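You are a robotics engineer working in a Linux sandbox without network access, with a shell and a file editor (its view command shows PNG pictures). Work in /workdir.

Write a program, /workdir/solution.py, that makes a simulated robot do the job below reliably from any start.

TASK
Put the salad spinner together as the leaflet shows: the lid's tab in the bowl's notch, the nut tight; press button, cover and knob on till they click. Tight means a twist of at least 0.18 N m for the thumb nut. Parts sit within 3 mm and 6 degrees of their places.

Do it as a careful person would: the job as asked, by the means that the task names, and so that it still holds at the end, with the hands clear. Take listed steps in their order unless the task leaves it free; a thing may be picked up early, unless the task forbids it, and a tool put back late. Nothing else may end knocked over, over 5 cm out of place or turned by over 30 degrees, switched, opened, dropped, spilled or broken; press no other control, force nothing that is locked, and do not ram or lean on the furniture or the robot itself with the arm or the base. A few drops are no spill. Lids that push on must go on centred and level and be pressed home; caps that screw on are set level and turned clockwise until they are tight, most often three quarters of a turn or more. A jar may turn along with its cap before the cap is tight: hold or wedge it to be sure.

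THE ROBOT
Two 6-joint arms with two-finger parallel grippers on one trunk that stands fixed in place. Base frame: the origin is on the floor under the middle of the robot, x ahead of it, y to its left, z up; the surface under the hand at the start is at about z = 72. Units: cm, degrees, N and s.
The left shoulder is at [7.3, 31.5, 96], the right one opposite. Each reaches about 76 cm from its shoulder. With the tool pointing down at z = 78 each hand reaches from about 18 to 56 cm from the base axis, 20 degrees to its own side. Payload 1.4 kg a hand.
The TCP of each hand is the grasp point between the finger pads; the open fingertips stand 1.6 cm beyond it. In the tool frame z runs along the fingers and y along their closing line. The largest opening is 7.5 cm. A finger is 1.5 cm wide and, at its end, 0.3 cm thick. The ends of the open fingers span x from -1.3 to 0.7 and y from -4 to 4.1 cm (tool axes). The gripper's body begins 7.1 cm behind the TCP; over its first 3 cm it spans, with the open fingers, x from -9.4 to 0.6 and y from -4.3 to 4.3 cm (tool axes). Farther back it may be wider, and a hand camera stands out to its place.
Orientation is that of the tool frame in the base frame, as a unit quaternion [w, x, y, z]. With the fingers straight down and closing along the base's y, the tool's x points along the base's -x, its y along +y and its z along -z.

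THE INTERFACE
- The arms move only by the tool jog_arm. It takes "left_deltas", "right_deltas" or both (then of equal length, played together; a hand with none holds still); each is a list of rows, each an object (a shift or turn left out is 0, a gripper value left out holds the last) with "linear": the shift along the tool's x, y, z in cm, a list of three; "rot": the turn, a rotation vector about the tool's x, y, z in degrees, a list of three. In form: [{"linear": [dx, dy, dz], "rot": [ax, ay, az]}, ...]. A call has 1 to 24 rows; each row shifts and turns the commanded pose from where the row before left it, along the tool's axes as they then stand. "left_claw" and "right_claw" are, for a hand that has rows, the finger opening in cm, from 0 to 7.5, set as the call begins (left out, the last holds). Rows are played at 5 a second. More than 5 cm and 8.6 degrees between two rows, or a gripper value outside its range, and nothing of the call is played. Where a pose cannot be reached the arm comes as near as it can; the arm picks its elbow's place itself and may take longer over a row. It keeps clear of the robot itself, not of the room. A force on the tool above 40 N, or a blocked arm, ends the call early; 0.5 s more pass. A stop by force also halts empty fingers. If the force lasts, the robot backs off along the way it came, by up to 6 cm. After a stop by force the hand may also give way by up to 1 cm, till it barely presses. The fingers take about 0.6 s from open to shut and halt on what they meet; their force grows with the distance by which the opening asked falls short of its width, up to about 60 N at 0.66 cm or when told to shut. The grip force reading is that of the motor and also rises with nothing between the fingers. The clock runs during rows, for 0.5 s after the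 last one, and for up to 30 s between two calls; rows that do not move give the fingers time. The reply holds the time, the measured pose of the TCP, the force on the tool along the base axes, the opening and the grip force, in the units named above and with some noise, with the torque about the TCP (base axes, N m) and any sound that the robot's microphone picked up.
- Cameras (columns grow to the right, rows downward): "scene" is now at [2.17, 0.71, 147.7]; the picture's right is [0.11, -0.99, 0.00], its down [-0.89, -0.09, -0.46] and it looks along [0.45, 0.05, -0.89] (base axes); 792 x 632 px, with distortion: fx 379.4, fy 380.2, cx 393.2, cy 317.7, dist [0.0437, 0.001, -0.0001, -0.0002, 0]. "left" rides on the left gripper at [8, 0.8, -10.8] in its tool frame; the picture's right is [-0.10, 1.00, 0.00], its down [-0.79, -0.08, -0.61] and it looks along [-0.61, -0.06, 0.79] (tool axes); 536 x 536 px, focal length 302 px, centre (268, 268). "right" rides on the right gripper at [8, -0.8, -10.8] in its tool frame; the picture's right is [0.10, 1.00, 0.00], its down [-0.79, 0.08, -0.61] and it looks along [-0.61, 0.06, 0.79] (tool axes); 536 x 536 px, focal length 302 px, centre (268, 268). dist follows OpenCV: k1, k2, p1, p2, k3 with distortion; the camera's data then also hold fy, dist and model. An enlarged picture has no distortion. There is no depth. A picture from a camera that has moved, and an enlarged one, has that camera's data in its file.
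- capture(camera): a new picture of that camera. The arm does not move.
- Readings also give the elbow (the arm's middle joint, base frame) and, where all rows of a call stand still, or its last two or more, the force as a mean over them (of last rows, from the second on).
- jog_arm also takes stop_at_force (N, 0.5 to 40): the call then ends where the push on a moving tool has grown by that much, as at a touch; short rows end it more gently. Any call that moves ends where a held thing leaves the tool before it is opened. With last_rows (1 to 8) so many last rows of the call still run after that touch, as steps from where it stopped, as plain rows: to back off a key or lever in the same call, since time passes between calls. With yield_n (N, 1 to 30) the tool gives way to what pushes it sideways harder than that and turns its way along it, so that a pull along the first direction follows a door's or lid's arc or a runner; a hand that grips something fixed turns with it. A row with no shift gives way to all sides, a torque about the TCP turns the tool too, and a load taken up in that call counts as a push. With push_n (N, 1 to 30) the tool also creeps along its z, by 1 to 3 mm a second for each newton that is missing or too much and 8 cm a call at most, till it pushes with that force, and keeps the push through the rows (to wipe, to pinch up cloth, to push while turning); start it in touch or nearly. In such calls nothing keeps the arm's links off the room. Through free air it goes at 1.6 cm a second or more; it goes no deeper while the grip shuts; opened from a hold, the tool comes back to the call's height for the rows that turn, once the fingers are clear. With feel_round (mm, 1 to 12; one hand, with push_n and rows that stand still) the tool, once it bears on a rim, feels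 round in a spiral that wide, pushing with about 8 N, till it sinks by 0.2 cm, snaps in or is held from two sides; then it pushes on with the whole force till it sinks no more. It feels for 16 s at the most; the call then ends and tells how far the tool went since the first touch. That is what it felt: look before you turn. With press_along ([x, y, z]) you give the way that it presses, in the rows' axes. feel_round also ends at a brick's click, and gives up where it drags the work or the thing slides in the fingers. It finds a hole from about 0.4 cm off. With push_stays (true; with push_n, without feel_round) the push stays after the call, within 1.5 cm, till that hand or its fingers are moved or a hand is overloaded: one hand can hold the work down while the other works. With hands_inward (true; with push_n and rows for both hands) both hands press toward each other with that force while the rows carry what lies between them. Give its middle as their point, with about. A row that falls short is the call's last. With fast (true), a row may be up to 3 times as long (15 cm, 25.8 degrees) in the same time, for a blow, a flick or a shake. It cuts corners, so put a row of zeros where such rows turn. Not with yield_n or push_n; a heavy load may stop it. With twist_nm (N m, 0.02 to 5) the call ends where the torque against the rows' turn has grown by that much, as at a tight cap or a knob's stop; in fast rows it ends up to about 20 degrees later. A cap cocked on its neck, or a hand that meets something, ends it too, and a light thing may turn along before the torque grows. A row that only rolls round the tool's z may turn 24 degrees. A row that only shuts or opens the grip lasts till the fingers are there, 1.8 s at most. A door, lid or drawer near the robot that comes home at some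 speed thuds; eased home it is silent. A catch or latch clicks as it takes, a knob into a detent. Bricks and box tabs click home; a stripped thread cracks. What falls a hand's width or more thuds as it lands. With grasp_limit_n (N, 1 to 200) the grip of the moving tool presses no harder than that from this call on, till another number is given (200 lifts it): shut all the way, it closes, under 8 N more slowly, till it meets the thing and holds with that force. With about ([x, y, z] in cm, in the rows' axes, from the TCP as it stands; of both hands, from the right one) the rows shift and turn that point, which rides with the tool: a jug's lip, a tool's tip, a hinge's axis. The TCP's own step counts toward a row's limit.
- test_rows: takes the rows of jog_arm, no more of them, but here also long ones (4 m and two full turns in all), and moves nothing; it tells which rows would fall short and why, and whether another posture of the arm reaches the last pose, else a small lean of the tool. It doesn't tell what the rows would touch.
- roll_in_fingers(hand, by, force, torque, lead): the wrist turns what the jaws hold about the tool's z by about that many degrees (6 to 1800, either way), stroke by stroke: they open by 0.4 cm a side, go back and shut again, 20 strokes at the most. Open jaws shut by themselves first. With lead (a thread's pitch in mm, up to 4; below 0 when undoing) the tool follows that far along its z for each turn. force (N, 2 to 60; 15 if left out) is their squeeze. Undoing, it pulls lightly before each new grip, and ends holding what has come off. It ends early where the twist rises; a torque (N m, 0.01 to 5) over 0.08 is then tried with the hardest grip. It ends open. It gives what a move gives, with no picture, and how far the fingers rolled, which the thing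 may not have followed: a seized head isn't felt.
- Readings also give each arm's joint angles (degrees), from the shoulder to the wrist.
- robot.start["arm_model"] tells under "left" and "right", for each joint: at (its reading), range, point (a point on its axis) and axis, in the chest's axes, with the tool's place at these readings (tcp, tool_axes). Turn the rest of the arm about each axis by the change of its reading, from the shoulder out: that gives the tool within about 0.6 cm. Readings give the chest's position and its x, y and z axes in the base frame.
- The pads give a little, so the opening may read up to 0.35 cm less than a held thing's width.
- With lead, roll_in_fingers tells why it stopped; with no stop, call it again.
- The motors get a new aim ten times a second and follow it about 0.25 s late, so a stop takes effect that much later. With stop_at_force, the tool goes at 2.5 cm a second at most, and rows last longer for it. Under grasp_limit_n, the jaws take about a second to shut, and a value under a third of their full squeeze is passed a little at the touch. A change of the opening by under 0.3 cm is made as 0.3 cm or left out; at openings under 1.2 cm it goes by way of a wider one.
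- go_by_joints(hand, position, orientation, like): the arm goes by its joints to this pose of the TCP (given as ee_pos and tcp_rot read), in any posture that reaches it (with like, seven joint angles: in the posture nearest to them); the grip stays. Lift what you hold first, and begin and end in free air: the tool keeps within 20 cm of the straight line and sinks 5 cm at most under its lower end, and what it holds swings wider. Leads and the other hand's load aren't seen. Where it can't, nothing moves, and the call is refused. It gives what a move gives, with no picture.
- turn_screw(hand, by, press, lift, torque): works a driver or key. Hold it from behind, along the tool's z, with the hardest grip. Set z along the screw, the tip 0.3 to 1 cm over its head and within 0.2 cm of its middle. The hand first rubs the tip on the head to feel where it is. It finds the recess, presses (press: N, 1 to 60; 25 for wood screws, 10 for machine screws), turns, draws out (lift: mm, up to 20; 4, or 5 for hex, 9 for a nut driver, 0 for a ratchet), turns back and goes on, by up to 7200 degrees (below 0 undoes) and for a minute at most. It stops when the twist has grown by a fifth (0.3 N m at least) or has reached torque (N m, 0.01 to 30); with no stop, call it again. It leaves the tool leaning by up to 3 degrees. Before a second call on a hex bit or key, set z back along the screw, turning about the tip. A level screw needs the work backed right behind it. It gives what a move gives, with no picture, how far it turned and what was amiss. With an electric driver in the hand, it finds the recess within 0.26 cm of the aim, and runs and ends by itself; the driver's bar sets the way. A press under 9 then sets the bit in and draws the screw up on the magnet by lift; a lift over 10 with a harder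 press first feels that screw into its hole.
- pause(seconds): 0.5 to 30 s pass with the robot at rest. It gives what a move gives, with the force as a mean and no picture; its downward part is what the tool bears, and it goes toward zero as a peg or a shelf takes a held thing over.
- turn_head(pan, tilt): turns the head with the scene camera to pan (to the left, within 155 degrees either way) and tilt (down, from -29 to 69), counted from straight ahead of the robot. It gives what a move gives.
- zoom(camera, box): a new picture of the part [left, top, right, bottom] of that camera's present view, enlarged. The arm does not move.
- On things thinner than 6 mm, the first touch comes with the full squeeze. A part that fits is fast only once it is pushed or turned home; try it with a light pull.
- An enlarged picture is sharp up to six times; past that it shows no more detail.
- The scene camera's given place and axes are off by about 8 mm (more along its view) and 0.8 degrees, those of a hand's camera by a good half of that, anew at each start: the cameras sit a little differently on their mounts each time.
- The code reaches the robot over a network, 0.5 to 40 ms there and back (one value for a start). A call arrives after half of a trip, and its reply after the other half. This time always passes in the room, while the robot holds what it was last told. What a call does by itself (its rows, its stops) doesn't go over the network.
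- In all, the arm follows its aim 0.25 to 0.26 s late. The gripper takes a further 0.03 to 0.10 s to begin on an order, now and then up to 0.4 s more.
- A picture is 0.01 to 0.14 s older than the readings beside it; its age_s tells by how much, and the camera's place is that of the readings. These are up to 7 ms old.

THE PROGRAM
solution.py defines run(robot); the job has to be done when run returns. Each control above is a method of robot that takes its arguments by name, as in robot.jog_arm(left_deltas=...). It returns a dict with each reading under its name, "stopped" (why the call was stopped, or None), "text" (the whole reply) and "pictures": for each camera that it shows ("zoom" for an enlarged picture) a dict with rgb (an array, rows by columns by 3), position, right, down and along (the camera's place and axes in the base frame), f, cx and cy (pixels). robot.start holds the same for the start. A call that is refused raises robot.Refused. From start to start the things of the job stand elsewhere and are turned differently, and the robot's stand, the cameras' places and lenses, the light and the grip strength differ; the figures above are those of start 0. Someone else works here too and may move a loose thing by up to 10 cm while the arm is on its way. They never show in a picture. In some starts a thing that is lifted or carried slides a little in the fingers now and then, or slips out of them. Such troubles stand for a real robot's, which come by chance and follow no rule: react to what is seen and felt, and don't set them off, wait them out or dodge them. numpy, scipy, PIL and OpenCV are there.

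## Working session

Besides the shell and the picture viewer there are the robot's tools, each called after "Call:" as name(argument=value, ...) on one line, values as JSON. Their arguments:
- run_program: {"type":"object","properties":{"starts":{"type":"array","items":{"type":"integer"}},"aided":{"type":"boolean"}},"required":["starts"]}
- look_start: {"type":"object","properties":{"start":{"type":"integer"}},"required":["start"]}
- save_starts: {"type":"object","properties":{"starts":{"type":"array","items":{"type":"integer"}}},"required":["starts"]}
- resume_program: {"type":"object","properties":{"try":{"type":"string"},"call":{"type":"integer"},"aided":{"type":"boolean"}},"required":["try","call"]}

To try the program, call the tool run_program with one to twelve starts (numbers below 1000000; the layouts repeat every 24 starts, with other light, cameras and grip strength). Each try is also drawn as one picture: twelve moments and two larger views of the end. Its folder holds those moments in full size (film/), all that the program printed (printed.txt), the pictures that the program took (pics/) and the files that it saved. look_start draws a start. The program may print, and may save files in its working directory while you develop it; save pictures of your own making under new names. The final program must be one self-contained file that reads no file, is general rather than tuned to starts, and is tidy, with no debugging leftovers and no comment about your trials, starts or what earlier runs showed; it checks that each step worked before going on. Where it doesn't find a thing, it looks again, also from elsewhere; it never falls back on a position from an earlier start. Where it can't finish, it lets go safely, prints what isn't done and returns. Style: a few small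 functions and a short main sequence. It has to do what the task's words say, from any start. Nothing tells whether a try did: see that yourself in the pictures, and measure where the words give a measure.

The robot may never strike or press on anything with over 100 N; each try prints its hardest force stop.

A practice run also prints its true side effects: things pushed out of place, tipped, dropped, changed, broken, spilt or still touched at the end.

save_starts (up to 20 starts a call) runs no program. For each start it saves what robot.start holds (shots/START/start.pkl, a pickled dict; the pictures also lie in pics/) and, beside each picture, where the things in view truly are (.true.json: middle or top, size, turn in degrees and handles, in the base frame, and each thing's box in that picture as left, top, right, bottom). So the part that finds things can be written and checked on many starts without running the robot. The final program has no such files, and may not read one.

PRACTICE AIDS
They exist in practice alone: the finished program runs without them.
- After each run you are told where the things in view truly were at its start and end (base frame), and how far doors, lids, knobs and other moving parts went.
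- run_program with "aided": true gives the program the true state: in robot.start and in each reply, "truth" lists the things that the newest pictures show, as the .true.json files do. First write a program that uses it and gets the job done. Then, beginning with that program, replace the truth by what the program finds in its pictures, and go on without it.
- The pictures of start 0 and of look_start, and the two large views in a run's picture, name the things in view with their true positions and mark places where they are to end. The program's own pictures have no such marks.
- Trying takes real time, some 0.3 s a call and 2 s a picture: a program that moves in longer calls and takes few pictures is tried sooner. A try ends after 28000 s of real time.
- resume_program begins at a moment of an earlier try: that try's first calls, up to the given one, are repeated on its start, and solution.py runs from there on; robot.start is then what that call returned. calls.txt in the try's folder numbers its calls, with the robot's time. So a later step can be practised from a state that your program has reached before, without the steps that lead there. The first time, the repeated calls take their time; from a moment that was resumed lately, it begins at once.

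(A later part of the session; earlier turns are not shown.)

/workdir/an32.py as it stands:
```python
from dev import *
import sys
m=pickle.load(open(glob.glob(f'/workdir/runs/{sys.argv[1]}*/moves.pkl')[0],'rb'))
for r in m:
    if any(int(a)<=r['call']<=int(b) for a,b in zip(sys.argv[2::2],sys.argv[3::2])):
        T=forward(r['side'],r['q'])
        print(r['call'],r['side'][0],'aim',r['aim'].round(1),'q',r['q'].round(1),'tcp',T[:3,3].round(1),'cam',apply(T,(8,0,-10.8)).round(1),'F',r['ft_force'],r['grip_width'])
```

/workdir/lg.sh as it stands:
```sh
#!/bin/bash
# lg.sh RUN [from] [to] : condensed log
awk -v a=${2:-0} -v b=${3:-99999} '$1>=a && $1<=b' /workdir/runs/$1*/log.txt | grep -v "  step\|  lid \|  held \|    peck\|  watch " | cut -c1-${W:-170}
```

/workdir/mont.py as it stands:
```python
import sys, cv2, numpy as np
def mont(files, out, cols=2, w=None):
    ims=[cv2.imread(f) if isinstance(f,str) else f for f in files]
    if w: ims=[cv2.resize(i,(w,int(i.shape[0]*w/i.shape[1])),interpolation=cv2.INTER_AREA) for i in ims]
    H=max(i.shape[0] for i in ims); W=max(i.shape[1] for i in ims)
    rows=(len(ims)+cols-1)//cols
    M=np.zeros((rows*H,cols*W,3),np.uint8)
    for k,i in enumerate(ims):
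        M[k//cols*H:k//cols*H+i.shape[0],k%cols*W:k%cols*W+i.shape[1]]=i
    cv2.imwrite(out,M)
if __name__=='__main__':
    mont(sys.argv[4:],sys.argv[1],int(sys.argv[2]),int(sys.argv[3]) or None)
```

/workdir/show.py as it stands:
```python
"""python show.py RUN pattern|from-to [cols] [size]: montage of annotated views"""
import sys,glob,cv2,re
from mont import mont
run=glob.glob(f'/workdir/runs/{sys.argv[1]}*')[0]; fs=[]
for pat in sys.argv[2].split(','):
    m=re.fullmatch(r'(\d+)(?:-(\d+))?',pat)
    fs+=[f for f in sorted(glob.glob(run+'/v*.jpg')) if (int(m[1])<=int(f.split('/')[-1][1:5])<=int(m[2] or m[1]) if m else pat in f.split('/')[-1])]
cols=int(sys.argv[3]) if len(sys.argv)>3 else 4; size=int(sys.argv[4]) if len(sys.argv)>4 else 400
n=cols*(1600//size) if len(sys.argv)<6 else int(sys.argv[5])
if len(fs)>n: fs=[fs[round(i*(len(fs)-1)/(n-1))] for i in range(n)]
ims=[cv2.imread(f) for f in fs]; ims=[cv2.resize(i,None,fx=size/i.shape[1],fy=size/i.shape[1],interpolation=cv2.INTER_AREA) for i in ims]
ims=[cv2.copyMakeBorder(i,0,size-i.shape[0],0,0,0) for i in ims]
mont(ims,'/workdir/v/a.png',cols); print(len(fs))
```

Call:
run_program(starts=[130,131,132,133,134,135,136,137,138,139,140,141])

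```text
start 130: the program ran to its end; ended at 1535 s after 1167 calls; force stops 0; side effects: none; picture: runs/060_start130/film.png
truly, at the start (base frame, cm): spinner basket middle [55.0, -22.9, 76.5], turned -91.0 degrees; drive plate middle [62.7, -43.9, 75.2], turned 155.0 degrees; spinner lid middle [55.8, 19.9, 76.0], turned -89.0 degrees; bearing bush middle [36.0, 12.1, 73.1], turned 132.0 degrees; small gear middle [42.8, 18.6, 73.6], turned 121.0 degrees; large gear middle [39.7, 30.0, 74.6], turned -91.0 degrees; crank arm middle [39.2, -22.8, 74.1], turned 142.0 degrees; brake button middle [42.8, 46.0, 73.2], turned 43.0 degrees; gear cover middle [35.4, -11.5, 74.0], turned 4.0 degrees; thumb nut middle [36.2, -38.8, 73.5], turned -36.0 degrees; left drying board middle [51.5, 24.9, 72.4], turned -89.0 degrees; right drying board middle [50.4, -32.9, 72.4], turned -91.0 degrees; spinner bowl middle [55.0, -2.0, 76.9], turned -90.0 degrees
truly, at the end (base frame, cm): spinner basket middle [54.3, -2.4, 76.6], turned -67.0 degrees; spinner lid middle [54.1, -2.4, 84.4], turned -93.0 degrees; bearing bush middle [54.3, -2.4, 82.3], turned 68.0 degrees; small gear middle [54.3, -2.4, 83.9], turned 109.0 degrees; large gear middle [54.2, -5.9, 84.8], turned -86.0 degrees; crank arm middle [54.5, -8.5, 87.0], turned -82.0 degrees; brake button middle [54.6, 3.6, 83.5], turned -34.0 degrees; gear cover middle [54.2, -4.5, 83.8], turned -93.0 degrees; thumb nut middle [54.1, -5.9, 87.3], turned -7.0 degrees; crank knob middle [54.9, -11.3, 88.3], turned -36.0 degrees; right drying board middle [50.4, -32.9, 72.4], turned -91.0 degrees
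The spinner is together.
real time 2102 s, cpu 217 s, calls 1167

start 131: the program ran to its end; ended at 1377 s after 1055 calls; force stops 0; side effects: none; picture: runs/060_start131/film.png
truly, at the start (base frame, cm): spinner basket middle [59.7, -25.4, 76.5], turned 95.0 degrees; drive plate middle [64.4, -46.1, 75.2], turned -162.0 degrees; spinner lid middle [58.5, 20.3, 76.0], turned -88.0 degrees; bearing bush middle [37.0, 13.6, 72.7], turned -71.0 degrees; small gear middle [41.1, 18.8, 73.6], turned 97.0 degrees; large gear middle [42.7, 27.2, 74.6], turned -88.0 degrees; crank arm middle [36.9, -33.5, 74.1], turned 69.0 degrees; brake button middle [43.9, 37.5, 74.0], turned -119.0 degrees; gear cover middle [39.5, -21.0, 74.4], turned 126.0 degrees; thumb nut middle [38.5, -50.1, 73.5], turned -105.0 degrees; crank knob middle [56.0, 39.7, 73.9], turned -145.0 degrees; right drying board middle [51.7, -35.5, 72.4], turned -89.0 degrees; left drying board middle [54.0, 25.1, 72.4], turned -88.0 degrees
truly, at the end (base frame, cm): spinner basket middle [54.9, -2.3, 76.6], turned 125.0 degrees; spinner lid middle [54.5, -2.4, 84.4], turned -92.0 degrees; bearing bush middle [54.7, -2.4, 82.3], turned -81.0 degrees; small gear middle [54.8, -2.3, 83.9], turned 52.0 degrees; large gear middle [54.7, -5.9, 84.8], turned -86.0 degrees; crank arm middle [55.0, -8.5, 87.0], turned -83.0 degrees; brake button middle [54.9, 3.6, 83.5], turned -166.0 degrees; gear cover middle [54.7, -4.5, 83.8], turned -92.0 degrees; thumb nut middle [54.6, -5.9, 87.3], turned -58.0 degrees; crank knob middle [55.4, -11.4, 88.3], turned 159.0 degrees; right drying board middle [51.7, -35.5, 72.4], turned -89.0 degrees
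The spinner is together.
real time 1998 s, cpu 190 s, calls 1055

start 132: the program ran to its end; ended at 1594 s after 1261 calls; force stops 0; side effects: none; picture: runs/060_start132/film.png
truly, at the start (base frame, cm): spinner basket middle [57.0, -13.0, 76.5], turned -90.0 degrees; drive plate middle [60.1, -34.6, 75.2], turned -13.0 degrees; spinner lid middle [58.5, 32.8, 76.0], turned -86.0 degrees; bearing bush middle [38.4, 27.6, 72.8], turned -114.0 degrees; small gear middle [41.7, 54.3, 73.2], turned 0.0 degrees; large gear middle [49.3, 47.9, 74.6], turned -3.0 degrees; crank arm middle [41.8, -41.1, 74.1], turned 80.0 degrees; brake button middle [43.4, 33.7, 74.0], turned 166.0 degrees; gear cover middle [36.0, 5.4, 73.6], turned 72.0 degrees; thumb nut middle [38.8, -29.6, 73.5], turned -36.0 degrees; crank knob middle [55.8, 51.0, 74.0], turned 43.0 degrees; spinner bowl middle [55.0, 8.0, 76.9], turned -90.0 degrees; left drying board middle [53.8, 37.5, 72.4], turned -86.0 degrees; right drying board middle [52.5, -23.0, 72.4], turned -90.0 degrees
truly, at the end (base frame, cm): spinner basket middle [55.0, 7.8, 76.6], turned 16.0 degrees; drive plate middle [55.0, 7.8, 82.1], turned 127.0 degrees; spinner lid middle [54.7, 7.8, 84.4], turned -92.0 degrees; bearing bush middle [54.9, 7.8, 82.3], turned -149.0 degrees; small gear middle [55.0, 7.8, 83.9], turned 135.0 degrees; large gear middle [54.7, 4.4, 84.8], turned -152.0 degrees; crank arm middle [52.3, 3.4, 87.0], turned -157.0 degrees; brake button middle [55.1, 13.8, 83.5], turned 137.0 degrees; gear cover middle [54.8, 5.7, 83.8], turned -92.0 degrees; thumb nut middle [54.7, 4.3, 87.3], turned -27.0 degrees; crank knob middle [49.6, 2.3, 88.3], turned 125.0 degrees
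The small gear: the fingers missed it. Trying again.
The small gear: the fingers missed it. Trying again.
The small gear: the fingers missed it. Trying again.
The spinner is together.
real time 2224 s, cpu 234 s, calls 1261

start 133: the program ran to its end; ended at 1429 s after 1068 calls; force stops 0; side effects: sp knob on the floor; picture: runs/060_start133/film.png
truly, at the start (base frame, cm): spinner basket middle [60.2, -22.7, 76.5], turned -80.0 degrees; drive plate middle [65.5, -47.4, 75.2], turned 130.0 degrees; spinner lid middle [56.8, 20.5, 76.0], turned -90.0 degrees; bearing bush middle [41.3, 13.0, 73.5], turned -90.0 degrees; small gear middle [45.6, 33.5, 73.6], turned -163.0 degrees; large gear middle [43.6, 42.3, 74.3], turned -13.0 degrees; crank arm middle [39.8, -31.3, 74.1], turned 16.0 degrees; brake button middle [43.7, 26.7, 74.0], turned 21.0 degrees; gear cover middle [34.9, -18.1, 74.2], turned 117.0 degrees; thumb nut middle [38.1, -51.8, 73.3], turned -113.0 degrees; crank knob middle [54.0, 43.2, 73.2], turned 65.0 degrees; right drying board middle [52.5, -33.8, 72.4], turned -87.0 degrees; left drying board middle [52.5, 25.5, 72.4], turned -90.0 degrees; spinner bowl middle [55.0, -2.0, 76.9], turned -90.0 degrees
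truly, at the end (base frame, cm): spinner basket middle [54.3, -2.6, 76.6], turned -60.0 degrees; drive plate middle [54.3, -2.5, 82.1], turned 175.0 degrees; spinner lid middle [54.1, -2.5, 84.4], turned -94.0 degrees; bearing bush middle [54.2, -2.6, 82.3], turned -122.0 degrees; small gear middle [54.3, -2.5, 83.9], turned -177.0 degrees; large gear middle [54.0, -6.1, 84.8], turned -98.0 degrees; crank arm middle [53.7, -8.6, 87.0], turned -95.0 degrees; brake button middle [54.7, 3.4, 83.5], turned -1.0 degrees; gear cover middle [54.1, -4.6, 83.8], turned -95.0 degrees; thumb nut middle [54.0, -6.0, 87.3], turned -89.0 degrees; crank knob middle [23.8, 46.6, 1.2], turned 61.0 degrees
The knob: the left arm stopped in row 24 (left hand): the held thing left the tool; the commanded pose is now the measured one. Trying again.
Stopped: the knob is nowhere to be seen
Not done: knob
real time 1994 s, cpu 197 s, calls 1068

start 134: the program ran to its end; ended at 1356 s after 1045 calls; force stops 0; side effects: none; picture: runs/060_start134/film.png
truly, at the start (base frame, cm): spinner basket middle [57.0, -33.0, 76.5], turned -90.0 degrees; drive plate middle [56.7, -54.3, 75.2], turned -173.0 degrees; spinner lid middle [55.8, 13.3, 76.0], turned -88.0 degrees; bearing bush middle [46.1, 29.3, 73.5], turned 57.0 degrees; small gear middle [39.5, 9.1, 73.6], turned 77.0 degrees; large gear middle [36.5, 22.4, 74.6], turned 3.0 degrees; crank arm middle [38.3, -44.7, 74.1], turned -178.0 degrees; brake button middle [39.4, 31.3, 74.0], turned -154.0 degrees; gear cover middle [36.1, -30.7, 74.2], turned -1.0 degrees; thumb nut middle [42.0, -49.5, 73.5], turned 142.0 degrees; crank knob middle [55.4, 29.3, 74.0], turned -179.0 degrees; right drying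 board middle [52.5, -43.0, 72.4], turned -90.0 degrees; left drying board middle [51.3, 18.1, 72.4], turned -88.0 degrees
truly, at the end (base frame, cm): spinner basket middle [54.7, -12.4, 76.6], turned -57.0 degrees; spinner lid middle [54.5, -12.4, 84.4], turned -93.0 degrees; bearing bush middle [54.7, -12.3, 82.3], turned -6.0 degrees; small gear middle [54.8, -12.3, 83.9], turned 60.0 degrees; large gear middle [54.6, -15.9, 84.8], turned -7.0 degrees; crank arm middle [54.1, -18.4, 87.0], turned -100.0 degrees; brake button middle [55.0, -6.4, 83.5], turned 172.0 degrees; gear cover middle [54.6, -14.4, 83.8], turned -93.0 degrees; thumb nut middle [54.6, -15.8, 87.3], turned 163.0 degrees; crank knob middle [53.6, -21.3, 88.3], turned -161.0 degrees; right drying board middle [52.5, -43.0, 72.4], turned -90.0 degrees
The basket: the right arm stopped in row 6 (right hand): the held thing left the tool; the commanded pose is now the measured one. Trying again.
The spinner is together.
real time 1963 s, cpu 185 s, calls 1045

start 135: the program ran to its end; ended at 1552 s after 1190 calls; force stops 0; side effects: none; picture: runs/060_start135/film.png
truly, at the start (base frame, cm): spinner basket middle [56.8, -33.0, 76.5], turned -88.0 degrees; drive plate middle [58.7, -55.5, 75.2], turned 106.0 degrees; spinner lid middle [58.8, 11.6, 76.0], turned -89.0 degrees; bearing bush middle [39.2, 2.3, 73.2], turned 96.0 degrees; small gear middle [43.4, 10.8, 73.6], turned -89.0 degrees; large gear middle [49.3, 28.7, 74.6], turned 179.0 degrees; crank arm middle [40.5, -40.3, 74.1], turned 58.0 degrees; brake button middle [42.3, 37.4, 73.2], turned -83.0 degrees; gear cover middle [35.0, -21.8, 74.0], turned 90.0 degrees; thumb nut middle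 [36.2, -51.9, 72.7], turned -180.0 degrees; crank knob middle [64.5, 28.6, 74.0], turned 52.0 degrees; right drying board middle [52.6, -43.1, 72.4], turned -88.0 degrees
truly, at the end (base frame, cm): spinner basket middle [54.6, -12.4, 76.6], turned -62.0 degrees; spinner lid middle [54.4, -12.5, 84.4], turned -92.0 degrees; bearing bush middle [54.5, -12.5, 82.3], turned 8.0 degrees; small gear middle [54.5, -12.4, 83.9], turned -130.0 degrees; large gear middle [54.5, -15.9, 84.8], turned 94.0 degrees; crank arm middle [54.8, -18.5, 87.0], turned -84.0 degrees; brake button middle [54.8, -6.5, 83.5], turned 174.0 degrees; gear cover middle [54.5, -14.5, 83.8], turned -92.0 degrees; thumb nut middle [54.4, -16.0, 87.3], turned -151.0 degrees; crank knob middle [55.1, -21.4, 88.3], turned 172.0 degrees; right drying board middle [52.6, -43.1, 72.4], turned -88.0 degrees
The spinner is together.
real time 2142 s, cpu 209 s, calls 1190

start 136: the program ran to its end; ended at 1302 s after 1027 calls; force stops 0; side effects: none; picture: runs/060_start136/film.png
truly, at the start (base frame, cm): spinner basket middle [59.4, -21.4, 76.5], turned 8.0 degrees; drive plate middle [53.6, -41.7, 75.2], turned 85.0 degrees; spinner lid middle [55.9, 28.7, 76.0], turned -89.0 degrees; bearing bush middle [39.8, 25.0, 73.5], turned -81.0 degrees; small gear middle [37.6, 31.2, 73.6], turned 8.0 degrees; large gear middle [38.4, 37.4, 74.6], turned 43.0 degrees; crank arm middle [39.4, -23.9, 74.1], turned -172.0 degrees; brake button middle [36.8, 47.0, 74.0], turned 89.0 degrees; gear cover middle [37.7, -9.0, 74.1], turned 6.0 degrees; thumb nut middle [38.0, -38.5, 73.5], turned 55.0 degrees; crank knob middle [53.1, 47.0, 74.0], turned 34.0 degrees;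 left drying board middle [51.5, 33.7, 72.4], turned -89.0 degrees; right drying board middle [51.4, -29.6, 72.4], turned -89.0 degrees; spinner bowl middle [55.0, 3.0, 76.9], turned -90.0 degrees
truly, at the end (base frame, cm): spinner basket middle [54.4, 2.7, 76.6], turned 30.0 degrees; spinner lid middle [54.1, 2.7, 84.4], turned -89.0 degrees; bearing bush middle [54.3, 2.7, 82.3], turned -122.0 degrees; small gear middle [54.3, 2.7, 83.9], turned -51.0 degrees; large gear middle [54.3, -0.8, 84.8], turned -5.0 degrees; crank arm middle [54.3, -3.3, 87.0], turned -91.0 degrees; brake button middle [54.2, 8.7, 83.5], turned 30.0 degrees; gear cover middle [54.3, 0.7, 83.8], turned -89.0 degrees; thumb nut middle [54.3, -0.8, 87.3], turned 84.0 degrees; crank knob middle [54.2, -6.2, 88.3], turned 135.0 degrees; left drying board middle [51.5, 33.7, 72.4], turned -89.0 degrees
The spinner is together.
real time 1940 s, cpu 190 s, calls 1027

start 137: the program ran to its end; ended at 1443 s after 1097 calls; force stops 0; side effects: none; picture: runs/060_start137/film.png
truly, at the start (base frame, cm): spinner basket middle [55.7, -23.3, 76.5], turned -84.0 degrees; drive plate middle [67.4, -44.3, 75.2], turned 155.0 degrees; spinner lid middle [60.5, 24.1, 76.0], turned -88.0 degrees; bearing bush middle [45.2, 16.2, 73.5], turned -88.0 degrees; small gear middle [49.3, 40.1, 73.6], turned 11.0 degrees; large gear middle [45.5, 27.8, 74.6], turned -60.0 degrees; crank arm middle [38.0, -36.5, 74.1], turned -80.0 degrees; brake button middle [37.1, 31.0, 73.2], turned -144.0 degrees; gear cover middle [35.8, -18.5, 74.3], turned 147.0 degrees; thumb nut middle [39.0, -53.2, 73.3], turned -19.0 degrees; crank knob middle [61.0, 37.1, 74.0], turned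 50.0 degrees; right drying board middle [52.4, -33.7, 72.4], turned -84.0 degrees; left drying board middle [56.1, 29.0, 72.4], turned -88.0 degrees
truly, at the end (base frame, cm): spinner basket middle [54.6, -2.5, 76.6], turned -59.0 degrees; spinner lid middle [54.4, -2.5, 84.4], turned -92.0 degrees; bearing bush middle [54.5, -2.4, 82.3], turned -119.0 degrees; small gear middle [54.6, -2.4, 83.9], turned -53.0 degrees; large gear middle [54.5, -6.0, 84.8], turned -95.0 degrees; crank arm middle [54.4, -8.5, 87.0], turned -92.0 degrees; brake button middle [54.8, 3.5, 83.5], turned -175.0 degrees; gear cover middle [54.5, -4.5, 83.8], turned -92.0 degrees; thumb nut middle [54.4, -5.9, 87.3], turned 28.0 degrees; crank knob middle [54.3, -11.4, 88.3], turned -40.0 degrees
The cover: the right arm stopped (right hand): the held thing left the tool; the commanded pose is now the measured one. Trying again.
The spinner is together.
real time 1980 s, cpu 189 s, calls 1097

start 138: the program ran to its end; ended at 1606 s after 1298 calls; force stops 0; side effects: none; picture: runs/060_start138/film.png
truly, at the start (base frame, cm): spinner basket middle [57.4, -23.5, 76.5], turned -90.0 degrees; drive plate middle [64.6, -43.5, 75.2], turned 97.0 degrees; spinner lid middle [56.8, 20.5, 76.0], turned -90.0 degrees; bearing bush middle [40.7, 17.1, 73.5], turned 160.0 degrees; small gear middle [37.1, 26.0, 73.4], turned -10.0 degrees; large gear middle [41.4, 34.1, 74.6], turned 56.0 degrees; crank arm middle [36.8, -23.2, 73.9], turned 132.0 degrees; brake button middle [36.4, 11.9, 73.2], turned -6.0 degrees; gear cover middle [36.8, -5.5, 73.6], turned 164.0 degrees; thumb nut middle [36.3, -41.0, 72.7], turned -95.0 degrees; left drying board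 middle [52.5, 25.5, 72.4], turned -90.0 degrees; right drying board middle [52.9, -33.5, 72.4], turned -90.0 degrees; spinner bowl middle [55.0, -2.0, 76.9], turned -90.0 degrees
truly, at the end (base frame, cm): spinner basket middle [54.4, -2.5, 76.6], turned -64.0 degrees; drive plate middle [54.4, -2.5, 82.2], turned 145.0 degrees; spinner lid middle [54.2, -2.5, 84.4], turned -95.0 degrees; bearing bush middle [54.4, -2.5, 82.3], turned 170.0 degrees; small gear middle [54.4, -2.5, 83.9], turned -117.0 degrees; large gear middle [54.0, -6.0, 84.8], turned -14.0 degrees; crank arm middle [53.3, -8.5, 87.0], turned -107.0 degrees; brake button middle [54.9, 3.5, 83.5], turned -14.0 degrees; gear cover middle [54.2, -4.6, 83.8], turned -95.0 degrees; thumb nut middle [54.0, -6.0, 87.3], turned -70.0 degrees; crank knob middle [52.4, -11.2, 88.3], turned -49.0 degrees
The bush: it is not where it was. Trying again.
The large gear: the left arm stopped (left hand): the held thing left the tool; the commanded pose is now the measured one. Trying again.
The spinner is together.
real time 2255 s, cpu 252 s, calls 1298

start 139: the program ran to its end; ended at 1565 s after 1193 calls; force stops 0; side effects: none; picture: runs/060_start139/film.png
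truly, at the start (base frame, cm): spinner basket middle [59.4, -27.2, 76.5], turned 3.0 degrees; drive plate middle [57.0, -48.0, 75.2], turned -90.0 degrees; spinner lid middle [61.1, 14.9, 76.0], turned 4.0 degrees; bearing bush middle [36.6, 29.0, 73.1], turned -94.0 degrees; small gear middle [38.6, 11.5, 73.6], turned 47.0 degrees; large gear middle [43.3, 24.3, 74.6], turned -138.0 degrees; crank arm middle [40.8, -40.7, 74.1], turned 67.0 degrees; brake button middle [41.4, 37.4, 73.2], turned -48.0 degrees; gear cover middle [36.0, -24.3, 74.2], turned -107.0 degrees; thumb nut middle [37.0, -53.5, 73.3], turned 145.0 degrees; crank knob middle [57.6, 32.2, 74.0], turned 153.0 degrees; left drying board middle [52.5, 20.5, 72.4], turned -90.0 degrees; spinner bowl middle [55.0, -7.0, 76.9], turned -90.0 degrees; right drying board middle [52.5, -38.0, 72.4], turned -90.0 degrees
truly, at the end (base frame, cm): spinner basket middle [54.7, -7.3, 76.6], turned 15.0 degrees; drive plate middle [54.7, -7.3, 82.1], turned -33.0 degrees; spinner lid middle [54.4, -7.3, 84.4], turned -93.0 degrees; bearing bush middle [54.6, -7.3, 82.3], turned -148.0 degrees; small gear middle [54.7, -7.3, 83.9], turned -27.0 degrees; large gear middle [54.4, -10.8, 84.8], turned 170.0 degrees; crank arm middle [53.9, -13.3, 87.0], turned -103.0 degrees; brake button middle [55.0, -1.3, 83.5], turned 177.0 degrees; gear cover middle [54.5, -9.4, 83.8], turned -93.0 degrees; thumb nut middle [54.4, -10.8, 87.3], turned 160.0 degrees; crank knob middle [53.2, -16.2, 88.3], turned -177.0 degrees
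The crank: it is not where it was. Trying again.
The spinner is together.
real time 2140 s, cpu 213 s, calls 1193

start 140: the program ran to its end; ended at 1588 s after 1229 calls; force stops 0; side effects: none; picture: runs/060_start140/film.png
truly, at the start (base frame, cm): spinner basket middle [62.9, -29.5, 76.5], turned -93.0 degrees; drive plate middle [71.1, -52.3, 75.2], turned 148.0 degrees; spinner lid middle [64.4, 18.3, 76.0], turned -80.0 degrees; bearing bush middle [45.3, 6.4, 72.7], turned -85.0 degrees; small gear middle [49.2, 15.2, 73.6], turned -80.0 degrees; large gear middle [43.0, 20.1, 74.2], turned 89.0 degrees; crank arm middle [42.2, -39.1, 73.9], turned -121.0 degrees; brake button middle [49.8, 31.4, 74.0], turned 135.0 degrees; gear cover middle [42.0, -12.7, 73.6], turned -78.0 degrees; thumb nut middle [41.9, -52.2, 73.2], turned 113.0 degrees; crank knob middle [55.0, 35.3, 74.0], turned 162.0 degrees; right drying board middle [58.0, -39.3, 72.4], turned -93.0 degrees
truly, at the end (base frame, cm): spinner basket middle [59.6, -6.9, 76.6], turned -92.0 degrees; spinner lid middle [59.3, -6.9, 84.4], turned -103.0 degrees; small gear middle [59.6, -6.8, 83.9], turned -99.0 degrees; large gear middle [58.8, -10.3, 84.8], turned 74.0 degrees; crank arm middle [58.2, -12.9, 87.0], turned -103.0 degrees; brake button middle [60.8, -1.0, 83.5], turned 104.0 degrees; gear cover middle [59.0, -8.9, 83.8], turned -102.0 degrees; thumb nut middle [58.7, -10.3, 87.3], turned 157.0 degrees; crank knob middle [57.6, -15.7, 88.3], turned 112.0 degrees
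The bush: it does not sit right. Trying again.
The spinner is together.
real time 2201 s, cpu 224 s, calls 1229

start 141: the program ran to its end; ended at 1563 s after 1297 calls; force stops 0; side effects: none; picture: runs/060_start141/film.png
truly, at the start (base frame, cm): spinner basket middle [57.8, -15.2, 76.5], turned 10.0 degrees; drive plate middle [55.1, -36.5, 75.2], turned 93.0 degrees; spinner lid middle [61.0, 33.4, 76.0], turned -87.0 degrees; bearing bush middle [44.8, 48.8, 73.5], turned -99.0 degrees; small gear middle [38.3, 31.6, 73.6], turned 27.0 degrees; large gear middle [42.2, 39.6, 74.6], turned -96.0 degrees; crank arm middle [41.1, -42.9, 74.1], turned 6.0 degrees; brake button middle [36.4, 20.8, 73.2], turned -27.0 degrees; gear cover middle [36.0, -5.1, 74.1], turned 56.0 degrees; thumb nut middle [39.6, -36.9, 73.5], turned 141.0 degrees; crank knob middle [58.2, 48.7, 74.0], turned 91.0 degrees; spinner bowl middle [55.0, 8.0, 76.9], turned -90.0 degrees; left drying board middle [53.1, 36.0, 72.4], turned -96.0 degrees; right drying board middle [51.0, -23.7, 72.4], turned -87.0 degrees
truly, at the end (base frame, cm): spinner basket middle [54.8, 8.0, 76.6], turned 8.0 degrees; spinner lid middle [54.5, 8.0, 84.4], turned -91.0 degrees; bearing bush middle [54.7, 8.0, 82.3], turned -157.0 degrees; small gear middle [54.8, 8.0, 83.9], turned -23.0 degrees; large gear middle [54.7, 4.5, 84.8], turned -174.0 degrees; crank arm middle [54.9, 1.9, 87.0], turned -87.0 degrees; brake button middle [54.9, 14.0, 83.5], turned -29.0 degrees; gear cover middle [54.7, 5.9, 83.8], turned -91.0 degrees; thumb nut middle [54.7, 4.5, 87.3], turned 171.0 degrees; crank knob middle [55.0, -1.0, 88.3], turned 62.0 degrees
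The basket: it is not where it was. Trying again.
The spinner is together.
real time 2233 s, cpu 212 s, calls 1297
```

```bash
cd /workdir; W=220 ./lg.sh 060_start133 1000 1070 | grep -v "  turn\|  at \|  nut" | tail -32; tail -60 runs/060_start133/calls.txt | head -40
```

```text
1004 1344 == checkpoint tight real 1928 cpu 177
1005 1344   track lid 0.83 [-0.01  0.   -0.    0.01  0.   -0.01]
1005 1344   crank 0.87 (52.95 -6.52 85.85 t0.3 y-95.5) [0.06 0.08 0.37]
1006 1344   refind knob 0.90 (51.50 43.23 73.41 t87.8 y-22.1)
1006 1344   swivel False 0 0 (53.27 -3.03 82.32 t0.0 y-90.4)
1007 1344   plan knob left to (30.07 26.32 74.05 t90.0 y-30.0) cost 3.02 q [ 16.02  62.07 -26.32 -44.88  -8.9  -31.69] [ -8.28  23.54  46.07 -78.22  -5.23 -15.37] grip [-0.91  0.    1.24]
1011 1358   sight knob 0.90 (51.76 43.46 73.18 t88.4 y-19.4) [ 0.35  0.31 -0.36  0.23  0.52 -0.44]
1015 1362   sight knob 0.87 (51.77 43.36 73.13 t88.3 y-23.6) [ 0.01 -0.1  -0.05 -0.02 -0.04  0.02]
1019 1365   sight knob 0.87 (51.74 43.35 73.16 t88.3 y-21.6) [-0.04 -0.01  0.04 -0.02 -0.03  0.18]
1025 1373   gripped 2.20 want 2.40 [-0.08 -0.05 -0.22  0.87 -0.42  0.2 ]
1028 1374 == checkpoint held knob real 1952 cpu 186
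1029 1381    REPLY jog_arm ['stopped in row 24 (left hand): the held thing left the tool; the commanded pose is now the measured one']
1029 1381   MISHAP knob the left arm stopped in row 24 (left hand): the held thing left the tool; the commanded pose is now the measured one
1030 1383    REPLY jog_arm ['heard: thud, thud']
1037 1392   track lid 0.83 [-0.   -0.   -0.   -0.18  0.   -0.12]
1037 1392   crank 0.87 (52.97 -6.52 85.83 t0.6 y-95.4) [0.04 0.06 0.63]
1038 1392   refind knob 0.05 (50.44 41.23 76.46 t80.5 y-20.2)
1047 1401   find knob [44.7  0.6 73.7] 0.21 (44.37 1.92 74.45 t64.0 y-3.7)
1051 1405   find knob [46.5  2.7 73.7] 0.32 (48.44 1.40 75.59 t114.2 y-2.5)
1060 1416   find knob [48.9  6.  73.7] 0.30 (48.01 4.15 75.25 t55.4 y-1.9)
1061 1416   find knob [46.5 -9.9 73.7] 0.25 (45.26 -8.68 74.03 t64.1 y3.5)
1062 1416   find knob [44.7 -6.9 73.7] 0.22 (45.62 -7.35 74.12 t57.8 y-5.1)
1066 1423   find knob [47.7  2.7 73.7] 0.29 (48.02 1.70 71.96 t6.5 y1.7)
1068 1429   STOPPED the knob is nowhere to be seen
1009 1357.3 s jog_arm
1010 1358.0 s go_by_joints
1011 1358.0 s zoom
1012 1360.7 s jog_arm
1013 1361.7 s jog_arm
1014 1362.4 s go_by_joints
1015 1362.5 s zoom
1016 1363.7 s go_by_joints
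1017 1364.5 s go_by_joints
1018 1365.3 s go_by_joints
1019 1365.3 s zoom
1020 1366.7 s go_by_joints
1021 1367.4 s go_by_joints
1022 1368.2 s go_by_joints
1023 1368.9 s go_by_joints
1024 1369.7 s go_by_joints
1025 1372.7 s jog_arm
1026 1373.6 s jog_arm
1027 1374.4 s go_by_joints
1028 1374.4 s zoom
1029 1380.7 s jog_arm
1030 1382.7 s jog_arm
1031 1383.4 s go_by_joints
1032 1384.9 s jog_arm
1033 1385.7 s go_by_joints
1034 1386.5 s go_by_joints
1035 1390.9 s jog_arm
1036 1391.7 s go_by_joints
1037 1391.7 s zoom
1038 1395.1 s zoom
1039 1395.8 s zoom
1040 1395.9 s zoom
1041 1397.6 s jog_arm
1042 1398.3 s go_by_joints
1043 1398.4 s zoom
1044 1400.4 s jog_arm
1045 1401.2 s go_by_joints
1046 1401.2 s zoom
1047 1401.3 s zoom
1048 1404.3 s jog_arm
```

```bash
cd /workdir && for r in runs/060_start*; do echo -n "${r#runs/} "; grep -B14 "checkpoint down bush" $r/log.txt | grep "PECK bush 1.65\|down \[" | sed 's/^ *[0-9]* *[0-9]* *//; s/PECK bush 1.65 to/P/' | awk '{printf "%s | ", $0}' | sed 's/\(\[ *[-0-9.]* *[-0-9.]* *[-0-9.]*\)[^]]*\]/\1]/g'; echo; done; grep -H "MISHAP" runs/060_start*/log.txt | sed 's/runs\///; s/\/log.txt: */ /' | cut -c1-130
```

```text
060_start130 P [-0.19  0.    0.78] | down [-0.07  0.    0.42] | 
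060_start131 P [-0.13  0.02  0.76] | down [ 0.01  0.05  0.61] | 
060_start132 P [-0.25 -0.02  0.74] | down [-0.07  0.02  0.18] | 
060_start133 P [-0.22  0.01  0.7] | down [-0.15  0.01  0.34] | 
060_start134 P [ 0.13  0.03  0.65] | down [ 0.48  0.03  0.59] | 
060_start135 P [-0.26  0.04  0.93] | down [ 0.01  0.05  0.56] | 
060_start136 P [-0.17 -0.    0.5] | down [-0.11  0.04  0.28] | 
060_start137 P [-0.25 -0.02  0.75] | down [-0.19  0.02  0.23] | 
060_start138 P [-0.19  0.01  0.7] | down [-0.05  0.03  0.46] | 
060_start139 P [-0.1   0.02  0.95] | down [-0.05  0.02  0.35] | 
060_start140 P [ 0.05 -0.01  0.96] | down [ 0.16  0.01  0.61] | P [-0.29  0.06  0.61] | down [-0.13  0.1   0.08] | 
060_start141 P [-0.16  0.01  0.62] | down [ 0.4   0.01  0.63] | 
060_start132 327  341   MISHAP small gear the fingers missed it
060_start132 350  371   MISHAP small gear the fingers missed it
060_start132 374  401   MISHAP small gear the fingers missed it
060_start133 1029 1381   MISHAP knob the left arm stopped in row 24 (left hand): the held thing left the tool; the commanded pose 
060_start134 87  108   MISHAP basket the right arm stopped in row 6 (right hand): the held thing left the tool; the commanded pose
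060_start137 474  532   MISHAP cover the right arm stopped (right hand): the held thing left the tool; the commanded pose is now t
060_start138 270  285   MISHAP bush it is not where it was
060_start138 435  476   MISHAP large gear the left arm stopped (left hand): the held thing left the tool; the commanded pose is no
060_start139 615  676   MISHAP crank it is not where it was
060_start140 314  355   MISHAP bush it does not sit right
060_start141 73   94   MISHAP basket it is not where it was
```

```bash
cd /workdir && python an32.py 060_start133 1019 1031; awk '$1>=1019 && $1<=1030' runs/060_start133/log.txt | cut -c1-200; python show.py 060_start133 1019-1030 3 420; grep -H "held thing left\|has slipped\|slipped out" runs/0[456]*_start*/log.txt | grep MISHAP | sed 's/runs\///; s/\/log.txt: */ /' | cut -c1-110
```

```text
1020 l aim [ 16.3  66.2 -30.8 -43.2  -9.5 -33. ] q [ 16.4  64.5 -30.6 -42.   -9.6 -32.3] tcp [53.4 43.4 74.2] cam [43.9 46.9 83.1] F [-3.4, -0.9, 2.3] 4.29
1021 l aim [ 16.4  66.3 -30.8 -42.   -9.7 -32.3] q [ 16.3  64.5 -30.6 -42.   -9.5 -32.2] tcp [53.4 43.4 74.2] cam [43.9 46.9 83.1] F [-3.1, -1.1, 2.5] 4.29
1022 l aim [ 16.3  66.5 -30.8 -42.   -9.5 -33.1] q [ 16.4  64.5 -30.6 -42.   -9.6 -32.3] tcp [53.4 43.5 74.2] cam [43.9 47.  83.1] F [-2.7, -1.3, 3.4] 4.29
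1023 l aim [ 16.4  66.7 -30.8 -42.  -10.8 -33.4] q [ 16.4  64.5 -30.6 -42.   -9.7 -32.5] tcp [53.4 43.4 74.2] cam [43.9 47.  83.1] F [-3.7, -0.7, 3.9] 4.29
1024 l aim [ 16.4  64.3 -30.8 -42.   -9.8 -32.5] q [ 16.3  64.4 -30.6 -42.   -9.6 -32.4] tcp [53.4 43.4 74.3] cam [43.9 46.9 83.2] F [-0.9, -0.3, 1.0] 4.29
1025 l aim [ 16.4  64.3 -30.8 -42.   -9.8 -32.5] q [ 16.4  64.4 -30.6 -42.1  -9.6 -32.4] tcp [53.4 43.5 74.3] cam [43.9 47.  83.1] F [2.9, 1.0, 0.4] 2.2
1026 l aim [ 16.4  59.2 -33.4 -36.8  -9.7 -32.4] q [ 16.3  60.6 -32.1 -38.1  -9.6 -32.4] tcp [53.9 43.6 78.1] cam [44.2 47.  86.8] F [0.5, -0.6, -0.7] 2.2
1027 l aim [ 16.4  58.1 -34.  -35.   -9.7 -32.4] q [ 16.4  60.5 -33.4 -35.8  -9.6 -32.4] tcp [53.6 43.5 78.7] cam [44.1 47.  87.5] F [-0.5, 0.4, -1.0] 2.2
1029 l aim [ -7.8  18.3  43.  -68.5  -6.2 -15.8] q [ -7.4  14.7  39.5 -61.9  -6.3 -16.5] tcp [32.6 26.  80.8] cam [24.1 30.5 90.1] F [-1.1, 0.9, 0.8] 0.0
1030 l aim [ -7.4  14.7  39.5 -61.9  -6.3 -16.5] q [ -7.3  14.7  39.5 -61.8  -6.3 -16.5] tcp [32.6 26.  80.8] cam [24.1 30.6 90.2] F [-0.1, 0.3, -0.9] 0.0
1031 l aim [ -7.3  14.6  39.4 -61.9  -6.3 -16.5] q [ -7.3  14.7  39.4 -61.8  -6.3 -16.5] tcp [32.7 26.  80.8] cam [24.2 30.6 90.2] F [-1.2, 0.0, 1.2] 0.0
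1019 1365   sight knob 0.87 (51.74 43.35 73.16 t88.3 y-21.6) [-0.04 -0.01  0.04 -0.02 -0.03  0.18]
1020 1367       step [ 0.    0.32  0.   -0.21  0.   -0.14] went [ 0.1   0.12  0.   -0.11 -0.2  -0.2 ] lag [-0.09  1.7  -0.16 -1.19  0.15 -0.75]
1021 1367       step [0.   0.19 0.   0.   0.   0.  ] went [-0.06  0.01  0.01  0.    0.11  0.1 ] lag [ 0.07  1.78 -0.17 -0.03 -0.16 -0.05]
1022 1368       step [ 0.    0.18  0.    0.    0.   -0.16] went [ 0.09  0.01  0.01  0.   -0.1  -0.1 ] lag [-0.08  2.01 -0.17 -0.03  0.05 -0.84]
1023 1369       step [ 0.    0.17  0.    0.   -0.24 -0.28] went [-0.02  0.01  0.01  0.   -0.11 -0.2 ] lag [ 0.03  2.23 -0.17 -0.03 -1.13 -0.89]
1023 1369   at grip [-0.02 -0.02 -0.14  0.95 -0.58  0.32]
1025 1373   gripped 2.20 want 2.40 [-0.08 -0.05 -0.22  0.87 -0.42  0.2 ]
1028 1374   held 0.74 [-0.    0.09  0.19 -0.17 -0.42 -0.04] opening 2.20
1028 1374 == checkpoint held knob real 1952 cpu 186
1029 1381    REPLY jog_arm ['stopped in row 24 (left hand): the held thing left the tool; the commanded pose is now the measured one']
1029 1381   MISHAP knob the left arm stopped in row 24 (left hand): the held thing left the tool; the commanded pose is now the measured one
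1030 1383    REPLY jog_arm ['heard: thud, thud']
2
049_start10 87   90   MISHAP basket it has slipped
051_start30 846  755   MISHAP cover the right arm stopped in row 9 (right hand): the held thing left the tool;
051_start32 709  732   MISHAP crank the right arm stopped in row 6 (right hand): the held thing left the tool;
051_start38 347  376   MISHAP small gear it has slipped
052_start26 333  344   MISHAP bush the left arm stopped (left hand): the held thing left the tool; the command
054_start43 347  388   MISHAP bush it has slipped
054_start43 351  394   MISHAP clearing the right arm stopped in row 7 (right hand): the held thing left the to
054_start63 1188 1513   MISHAP knob the right arm stopped (right hand): the held thing left the tool; the comm
058_start100 198  226   MISHAP lid it has slipped
058_start101 724  731   MISHAP crank the right arm stopped in row 15 (right hand): the held thing left the too
058_start101 1204 1469   MISHAP knob the left arm stopped in row 7 (left hand): the held thing left the tool; 
058_start108 1175 1599   MISHAP knob the left arm stopped (left hand): the held thing left the tool; the comma
058_start43 720  825   MISHAP nut the right arm stopped in row 14 (right hand): the held thing left the tool; 
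060_start133 1029 1381   MISHAP knob the left arm stopped in row 24 (left hand): the held thing left the tool;
060_start134 87  108   MISHAP basket the right arm stopped in row 6 (right hand): the held thing left the tool
060_start137 474  532   MISHAP cover the right arm stopped (right hand): the held thing left the tool; the com
060_start138 435  476   MISHAP large gear the left arm stopped (left hand): the held thing left the tool; the 
```

View /workdir/v/a.png

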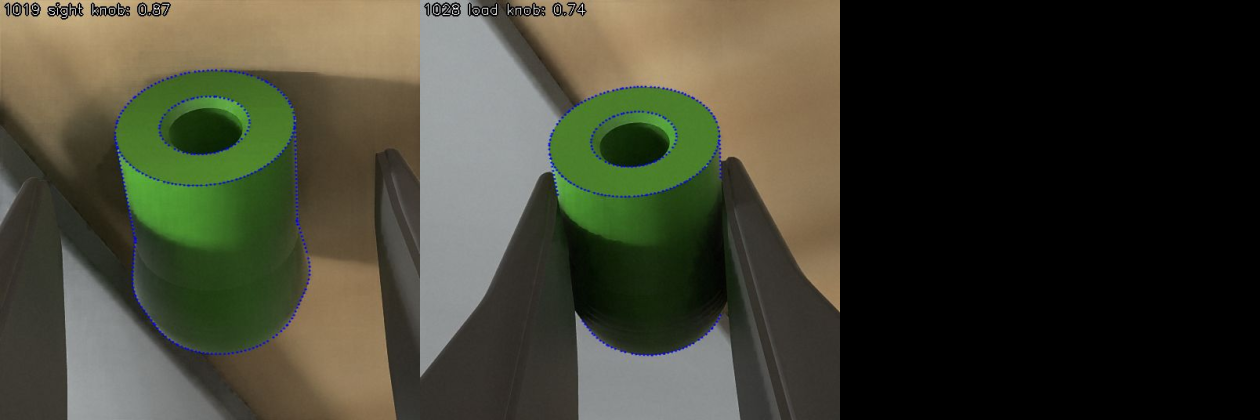

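```bash
cd /workdir && grep "plan small gear\|gripped\|MISHAP\|laid" runs/060_start132/log.txt | awk '$1>300 && $1<480' | cut -c1-200; grep "plan small gear\|gripped\|MISHAP\|laid" runs/058_start108/log.txt | awk '$1>280 && $1<450' | cut -c1-200; grep -n "FINGER" -A4 src/models.py src/vis.py | head -30; grep -B9 "checkpoint down bush" runs/060_start134/log.txt runs/060_start141/log.txt -h | cut -c1-200; grep -h "laid" runs/0[56]*_start*/log.txt | awk '{print $4,$5}' | tr -d '(' | awk '{printf "%d,%d ", $1,$2}'
```

```text
 309  319   plan small gear left to (32.76 -8.08 73.54 t35.0 y-45.0) cost 9.82 q [ 48.79  76.71 -43.62 -16.94 -20.09  45.21] [ -54.49   38.86   38.32 -130.37   -4.47   -2.01] grip [-0.84  0.22  1.43]
 327  341   gripped 2.44 want 1.76 [-0.05 -0.03 -0.17  0.1   0.51 -0.43]
 327  341   MISHAP small gear the fingers missed it
 336  350   plan small gear left to (32.76 -8.08 73.54 t35.0 y-45.0) cost 10.47 q [ 48.74  76.6  -43.49 -17.15 -20.1   45.16] [ -54.49   38.86   38.32 -130.37   -4.47   -2.01] grip [-0.84  0.22  1.43]
 350  371   gripped 2.44 want 1.76 [ 0.11 -0.01 -0.05  0.13  0.31 -0.38]
 350  371   MISHAP small gear the fingers missed it
 359  379   plan small gear left to (32.76 -8.08 73.54 t35.0 y-45.0) cost 11.11 q [ 48.78  76.52 -43.29 -17.12 -19.99  45.18] [ -54.49   38.86   38.32 -130.37   -4.47   -2.01] grip [-0.84  0.22  1.43]
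 374  401   gripped 0.00 want 1.76 [-0.47 -0.06 -0.03  0.25  1.77 -0.19]
 374  401   MISHAP small gear the fingers missed it
 385  410   plan small gear left to (33.39 -7.83 74.35 t115.0 y-45.0) cost 12.42 q [ 39.18  60.98 -20.5  -33.65   0.3   25.77] [-63.3   66.43 -32.45 -31.75   8.   -54.72] grip [-0.24  0.88  0.38]
 403  434   gripped 2.52 want 2.60 [-0.16  0.08 -0.35  0.87  0.07  0.22]
 415  453   laid (33.45 -8.03 74.30 t116.4 y-43.3) lowest 72.74
 425  466   plan small gear right to (33.49 -23.00 73.56 t35.0 y-90.0) cost 6.51 q [  31.13   27.38   50.91 -112.05   24.62   23.84] [ 10.66  69.29 -19.62 -12.61   5.95 -10.38] grip [0.   0.91 0.64]
 442  492   gripped 2.52 want 2.60 [-0.2  -0.01 -0.17 -0.87  0.39 -0.23]
 454  507   laid (33.45 -22.99 73.28 t35.9 y-89.1) lowest 72.50
 464  517   plan small gear left home cost 0.17 q [-60.77  64.12 -23.67 -78.5   -5.53  -6.18] [-23.88  38.08  -1.66 -74.62  -3.4   -2.94] grip [-0.33  0.57  1.71]
 286  322   plan small gear left to (31.90 -6.31 74.32 t110.0 y-105.0) cost 12.96 q [ 40.15  54.82 -11.68 -43.76  -2.89  55.96] [-61.48  54.3  -12.32 -44.17  -0.69 -57.53] grip [-0.87  0.23  0.3 ]
 301  347   gripped 2.47 want 2.60 [-0.16 -0.01 -0.15  0.28  0.05 -0.04]
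 315  368   laid (31.90 -6.27 73.66 t110.9 y-105.0) lowest 72.13
 325  382   plan small gear right to (31.84 -21.16 73.54 t35.0 y-120.0) cost 6.46 q [  40.98   25.44   56.93 -121.17   11.53   13.21] [ 29.64  62.24  -5.56 -20.98 -11.1    9.62] grip [-0.88  0.24  1.1
 342  409   gripped 2.45 want 1.76 [ 0.08 -0.01  0.05  0.33 -0.59  0.35]
 342  409   MISHAP small gear the fingers missed it
 352  421   plan small gear right to (33.49 -21.50 73.54 t35.0 y-165.0) cost 7.18 q [  40.9    25.48   56.71 -120.87   11.63   13.09] [ 12.71  65.78 -13.44 -16.01   6.82 -12.08] grip [-0.88  0.24  1.1
 370  449   gripped 2.48 want 1.76 [-0.07 -0.01 -0.05  0.54 -0.43 -0.13]
 370  449   MISHAP small gear the fingers missed it
 380  461   plan small gear right to (33.49 -21.50 73.56 t35.0 y-180.0) cost 7.55 q [  41.22   26.03   58.64 -127.18    8.67    7.46] [ 12.62  67.03 -14.97 -15.72   6.77 -12.01] grip [-0.91  0.    0.6
 396  487   gripped 2.54 want 2.60 [ 0.12 -0.   -0.05  0.45 -0.97 -0.18]
 408  503   laid (33.53 -21.52 73.50 t34.7 y-179.6) lowest 72.75
 418  513   plan small gear left home cost 0.06 q [-62.12  64.54 -27.97 -68.89   0.35   2.88] [-23.71  43.06 -13.27 -61.86  -3.39  -3.7 ] grip [-0.27  0.47  1.77]
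 433  540   gripped 2.54 want 2.60 [-0.04 -0.04 -0.24  0.06 -0.56  0.1 ]
src/models.py:6:FINGER = np.array([[[-8.5, 0.18, -7.0], [0.82, 0.18, -7.0], [0.82, 3.0, -7.0], [-8.5, 2.6, -7.0]],
src/models.py-7-                   [[-4.5, 0.18, -3.0], [0.82, 0.18, -3.5], [0.82, 1.43, -3.5], [-4.5, 1.06, -3.0]],
src/models.py-8-                   [[-1.59, 0.0, 0.3], [0.79, 0.0, -1.45], [0.79, 0.61, -1.45], [-1.59, 0.35, 0.3]],
src/models.py-9-                   [[-0.48, 0.0, 1.43], [0.57, 0.0, 1.44], [0.57, 0.27, 1.44], [-0.48, 0.27, 1.43]]])
src/models.py-10-
--
src/models.py:14:    one = FINGER[1:] + [0, opening / 2, 0]
src/models.py-15-    shape = Shape(one, one[:, ::-1] * [1, -1, 1])
src/models.py-16-    root = (shape.ends[:, :, 2] < -2.9).all(1)
src/models.py-17-    shape.normals[root], shape.sharp[root] = 0, False
src/models.py-18-    return shape
--
src/models.py:25:        one = FINGER + [0, opening / 2, 0] + margin * np.array([[-1, -1, 1], [1, -1, 1], [1, 1, 1], [-1, 1, 1]])
src/models.py-26-        super().__init__(one, one[:, ::-1] * [1, -1, 1], prism(oblong(10, 9), -26, -7.1, at=(-4.4, 0)))
src/models.py-27-
src/models.py-28-
src/models.py-29-def crank_outline():
 285  324   held 0.68 [ 0.    0.   -0.    0.01 -0.02  0.  ] opening 3.10
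 285  324   PECK bush 1.65 to [ 0.13  0.03  0.65  0.07 -0.32  0.18]
 286  324       step [ 0.    0.82  0.   -0.54  0.    0.  ] went [-0.01  0.34  0.05 -1.13 -0.    0.  ] lag [ 0.01  2.19 -0.21 -0.9   0.01 -0.02]
 287  325       step [0.   0.37 0.   0.94 0.   0.  ] went [-0.03  0.03 -0.06  0.13  0.02 -0.  ] lag [ 0.04  2.05 -0.1   1.99 -0.01 -0.02]
 288  326       step [0.   0.36 0.   0.87 0.   0.  ] went [ 0.04 -0.   -0.01 -0.01 -0.02  0.  ] lag [-0.04  2.08 -0.15  2.05  0.02 -0.02]
 289  327       step [0.   0.37 0.   0.89 0.   0.  ] went [0. 0. 0. 0. 0. 0.] lag [ 0.    2.08 -0.16  2.06  0.01 -0.02]
 290  327   lid 0.66 [-0.01  0.01 -0.07  0.07  0.09 -0.03]
 290  327   held 0.68 [ 0.03 -0.02 -0.01 -0.03 -0.1   0.  ] opening 3.10
 290  327   down [ 0.48  0.03  0.59  0.1  -1.19  0.21]
 290  327 == checkpoint down bush real 498 cpu 76
--
 287  320   held 0.65 [-0.03  0.02  0.01  0.15  0.02 -0.  ] opening 3.08
 287  320   PECK bush 1.65 to [-0.16  0.01  0.62 -0.18  0.43  0.02]
 288  322       step [ 0.    0.95  0.   -0.6   0.    0.  ] went [-0.04  0.23 -0.01 -0.71  0.02 -0.01] lag [ 0.01  2.24 -0.08 -1.18  0.   -0.03]
 289  323       step [ 0.    0.89  0.   -0.57  0.    0.  ] went [ 0.05  0.04 -0.03 -0.   -0.02  0.  ] lag [-0.08  2.38 -0.06 -1.86  0.04 -0.04]
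 290  324       step [ 0.    0.87  0.   -0.56  0.    0.  ] went [-0.05  0.24  0.02 -1.   -0.01  0.  ] lag [ 0.02  2.16 -0.1  -0.85  0.04 -0.04]
 291  324       step [0.   0.57 0.   0.66 0.   0.  ] went [-0.02  0.   -0.    0.1  -0.01  0.  ] lag [-0.01  2.1  -0.08  1.7   0.03 -0.04]
 292  324   lid 0.68 [-0.03 -0.04 -0.09  0.05  0.12 -0.02]
 292  324   held 0.63 [ 0.01  0.   -0.   -0.05 -0.02 -0.  ] opening 3.08
 292  324   down [ 0.4   0.01  0.63 -0.21 -0.87 -0.02]
 292  324 == checkpoint down bush real 485 cpu 76
31,-23 31,24 37,1 38,1 38,1 39,0 40,0 40,0 45,-18 45,-18 35,-25 35,-25 35,-25 35,-25 29,-15 29,-15 29,-16 34,-1 34,3 33,24 45,25 35,3 32,25 49,-17 35,-20 30,-22 29,-23 31,3 46,12 56,30 57,30 57,30 57,30 57,30 57,30 57,30 57,31 27,-18 33,25 30,22 33,26 32,22 35,27 32,22 33,28 32,23 32,2 28,-17 34,0 40,9 34,25 36,-1 34,26 27,-16 31,-8 35,1 33,-24 39,24 33,25 31,-5 34,10 44,-23 33,23 33,27 29,5 46,-35 35,3 32,25 34,0 31,-13 30,-25 33,-13 30,-25 33,-13 30,-25 30,-15 32,-1 34,1 39,-10 34,1 39,-10 35,10 39,-4 34,10 39,-4 43,-22 41,-20 31,27 31,0 32,-23 30,-25 36,30 34,0 31,25 31,-7 35,2 34,27 31,-5 31,25 45,-15 33,22 46,-25 34,0 34,25 34,0 32,24 31,26 43,-18 40,-20 30,-25 41,-24 31,25 31,25 31,3 30,5 33,-20 31,21 38,25 31,21 31,0 47,-31 29,25 31,-23 33,-19 34,25 34,0 33,25 30,-19 32,-26 32,-26 57,18 33,-23 30,-8 31,28 33,27 32,-24 32,2 30,25 35,3 31,-25 31,-6 33,-21 45,-16 33,1 33,1 33,24 31,0 28,-22 34,0 32,25 31,27 31,-21 36,0 33,4 34,0 32,-23 51,32 51,32 36,0 34,0 35,0 31,25 31,-12 36,1 33,-24 31,-23 34,0 34,0 34,0 34,3 31,24 31,0 33,3 31,25 44,-23 29,-25 33,-8 33,-22 36,1 32,25 31,0 40,-20 34,0 31,-23 34,25 34,0 34,26 29,-20 31,-23 31,25 46,-25 34,0 34,25 30,4 46,-33 33,3 32,25 31,25 32,0 27,-23 34,0 32,-24 34,11 37,0 38,-1 43,-24 29,3 31,27 
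```

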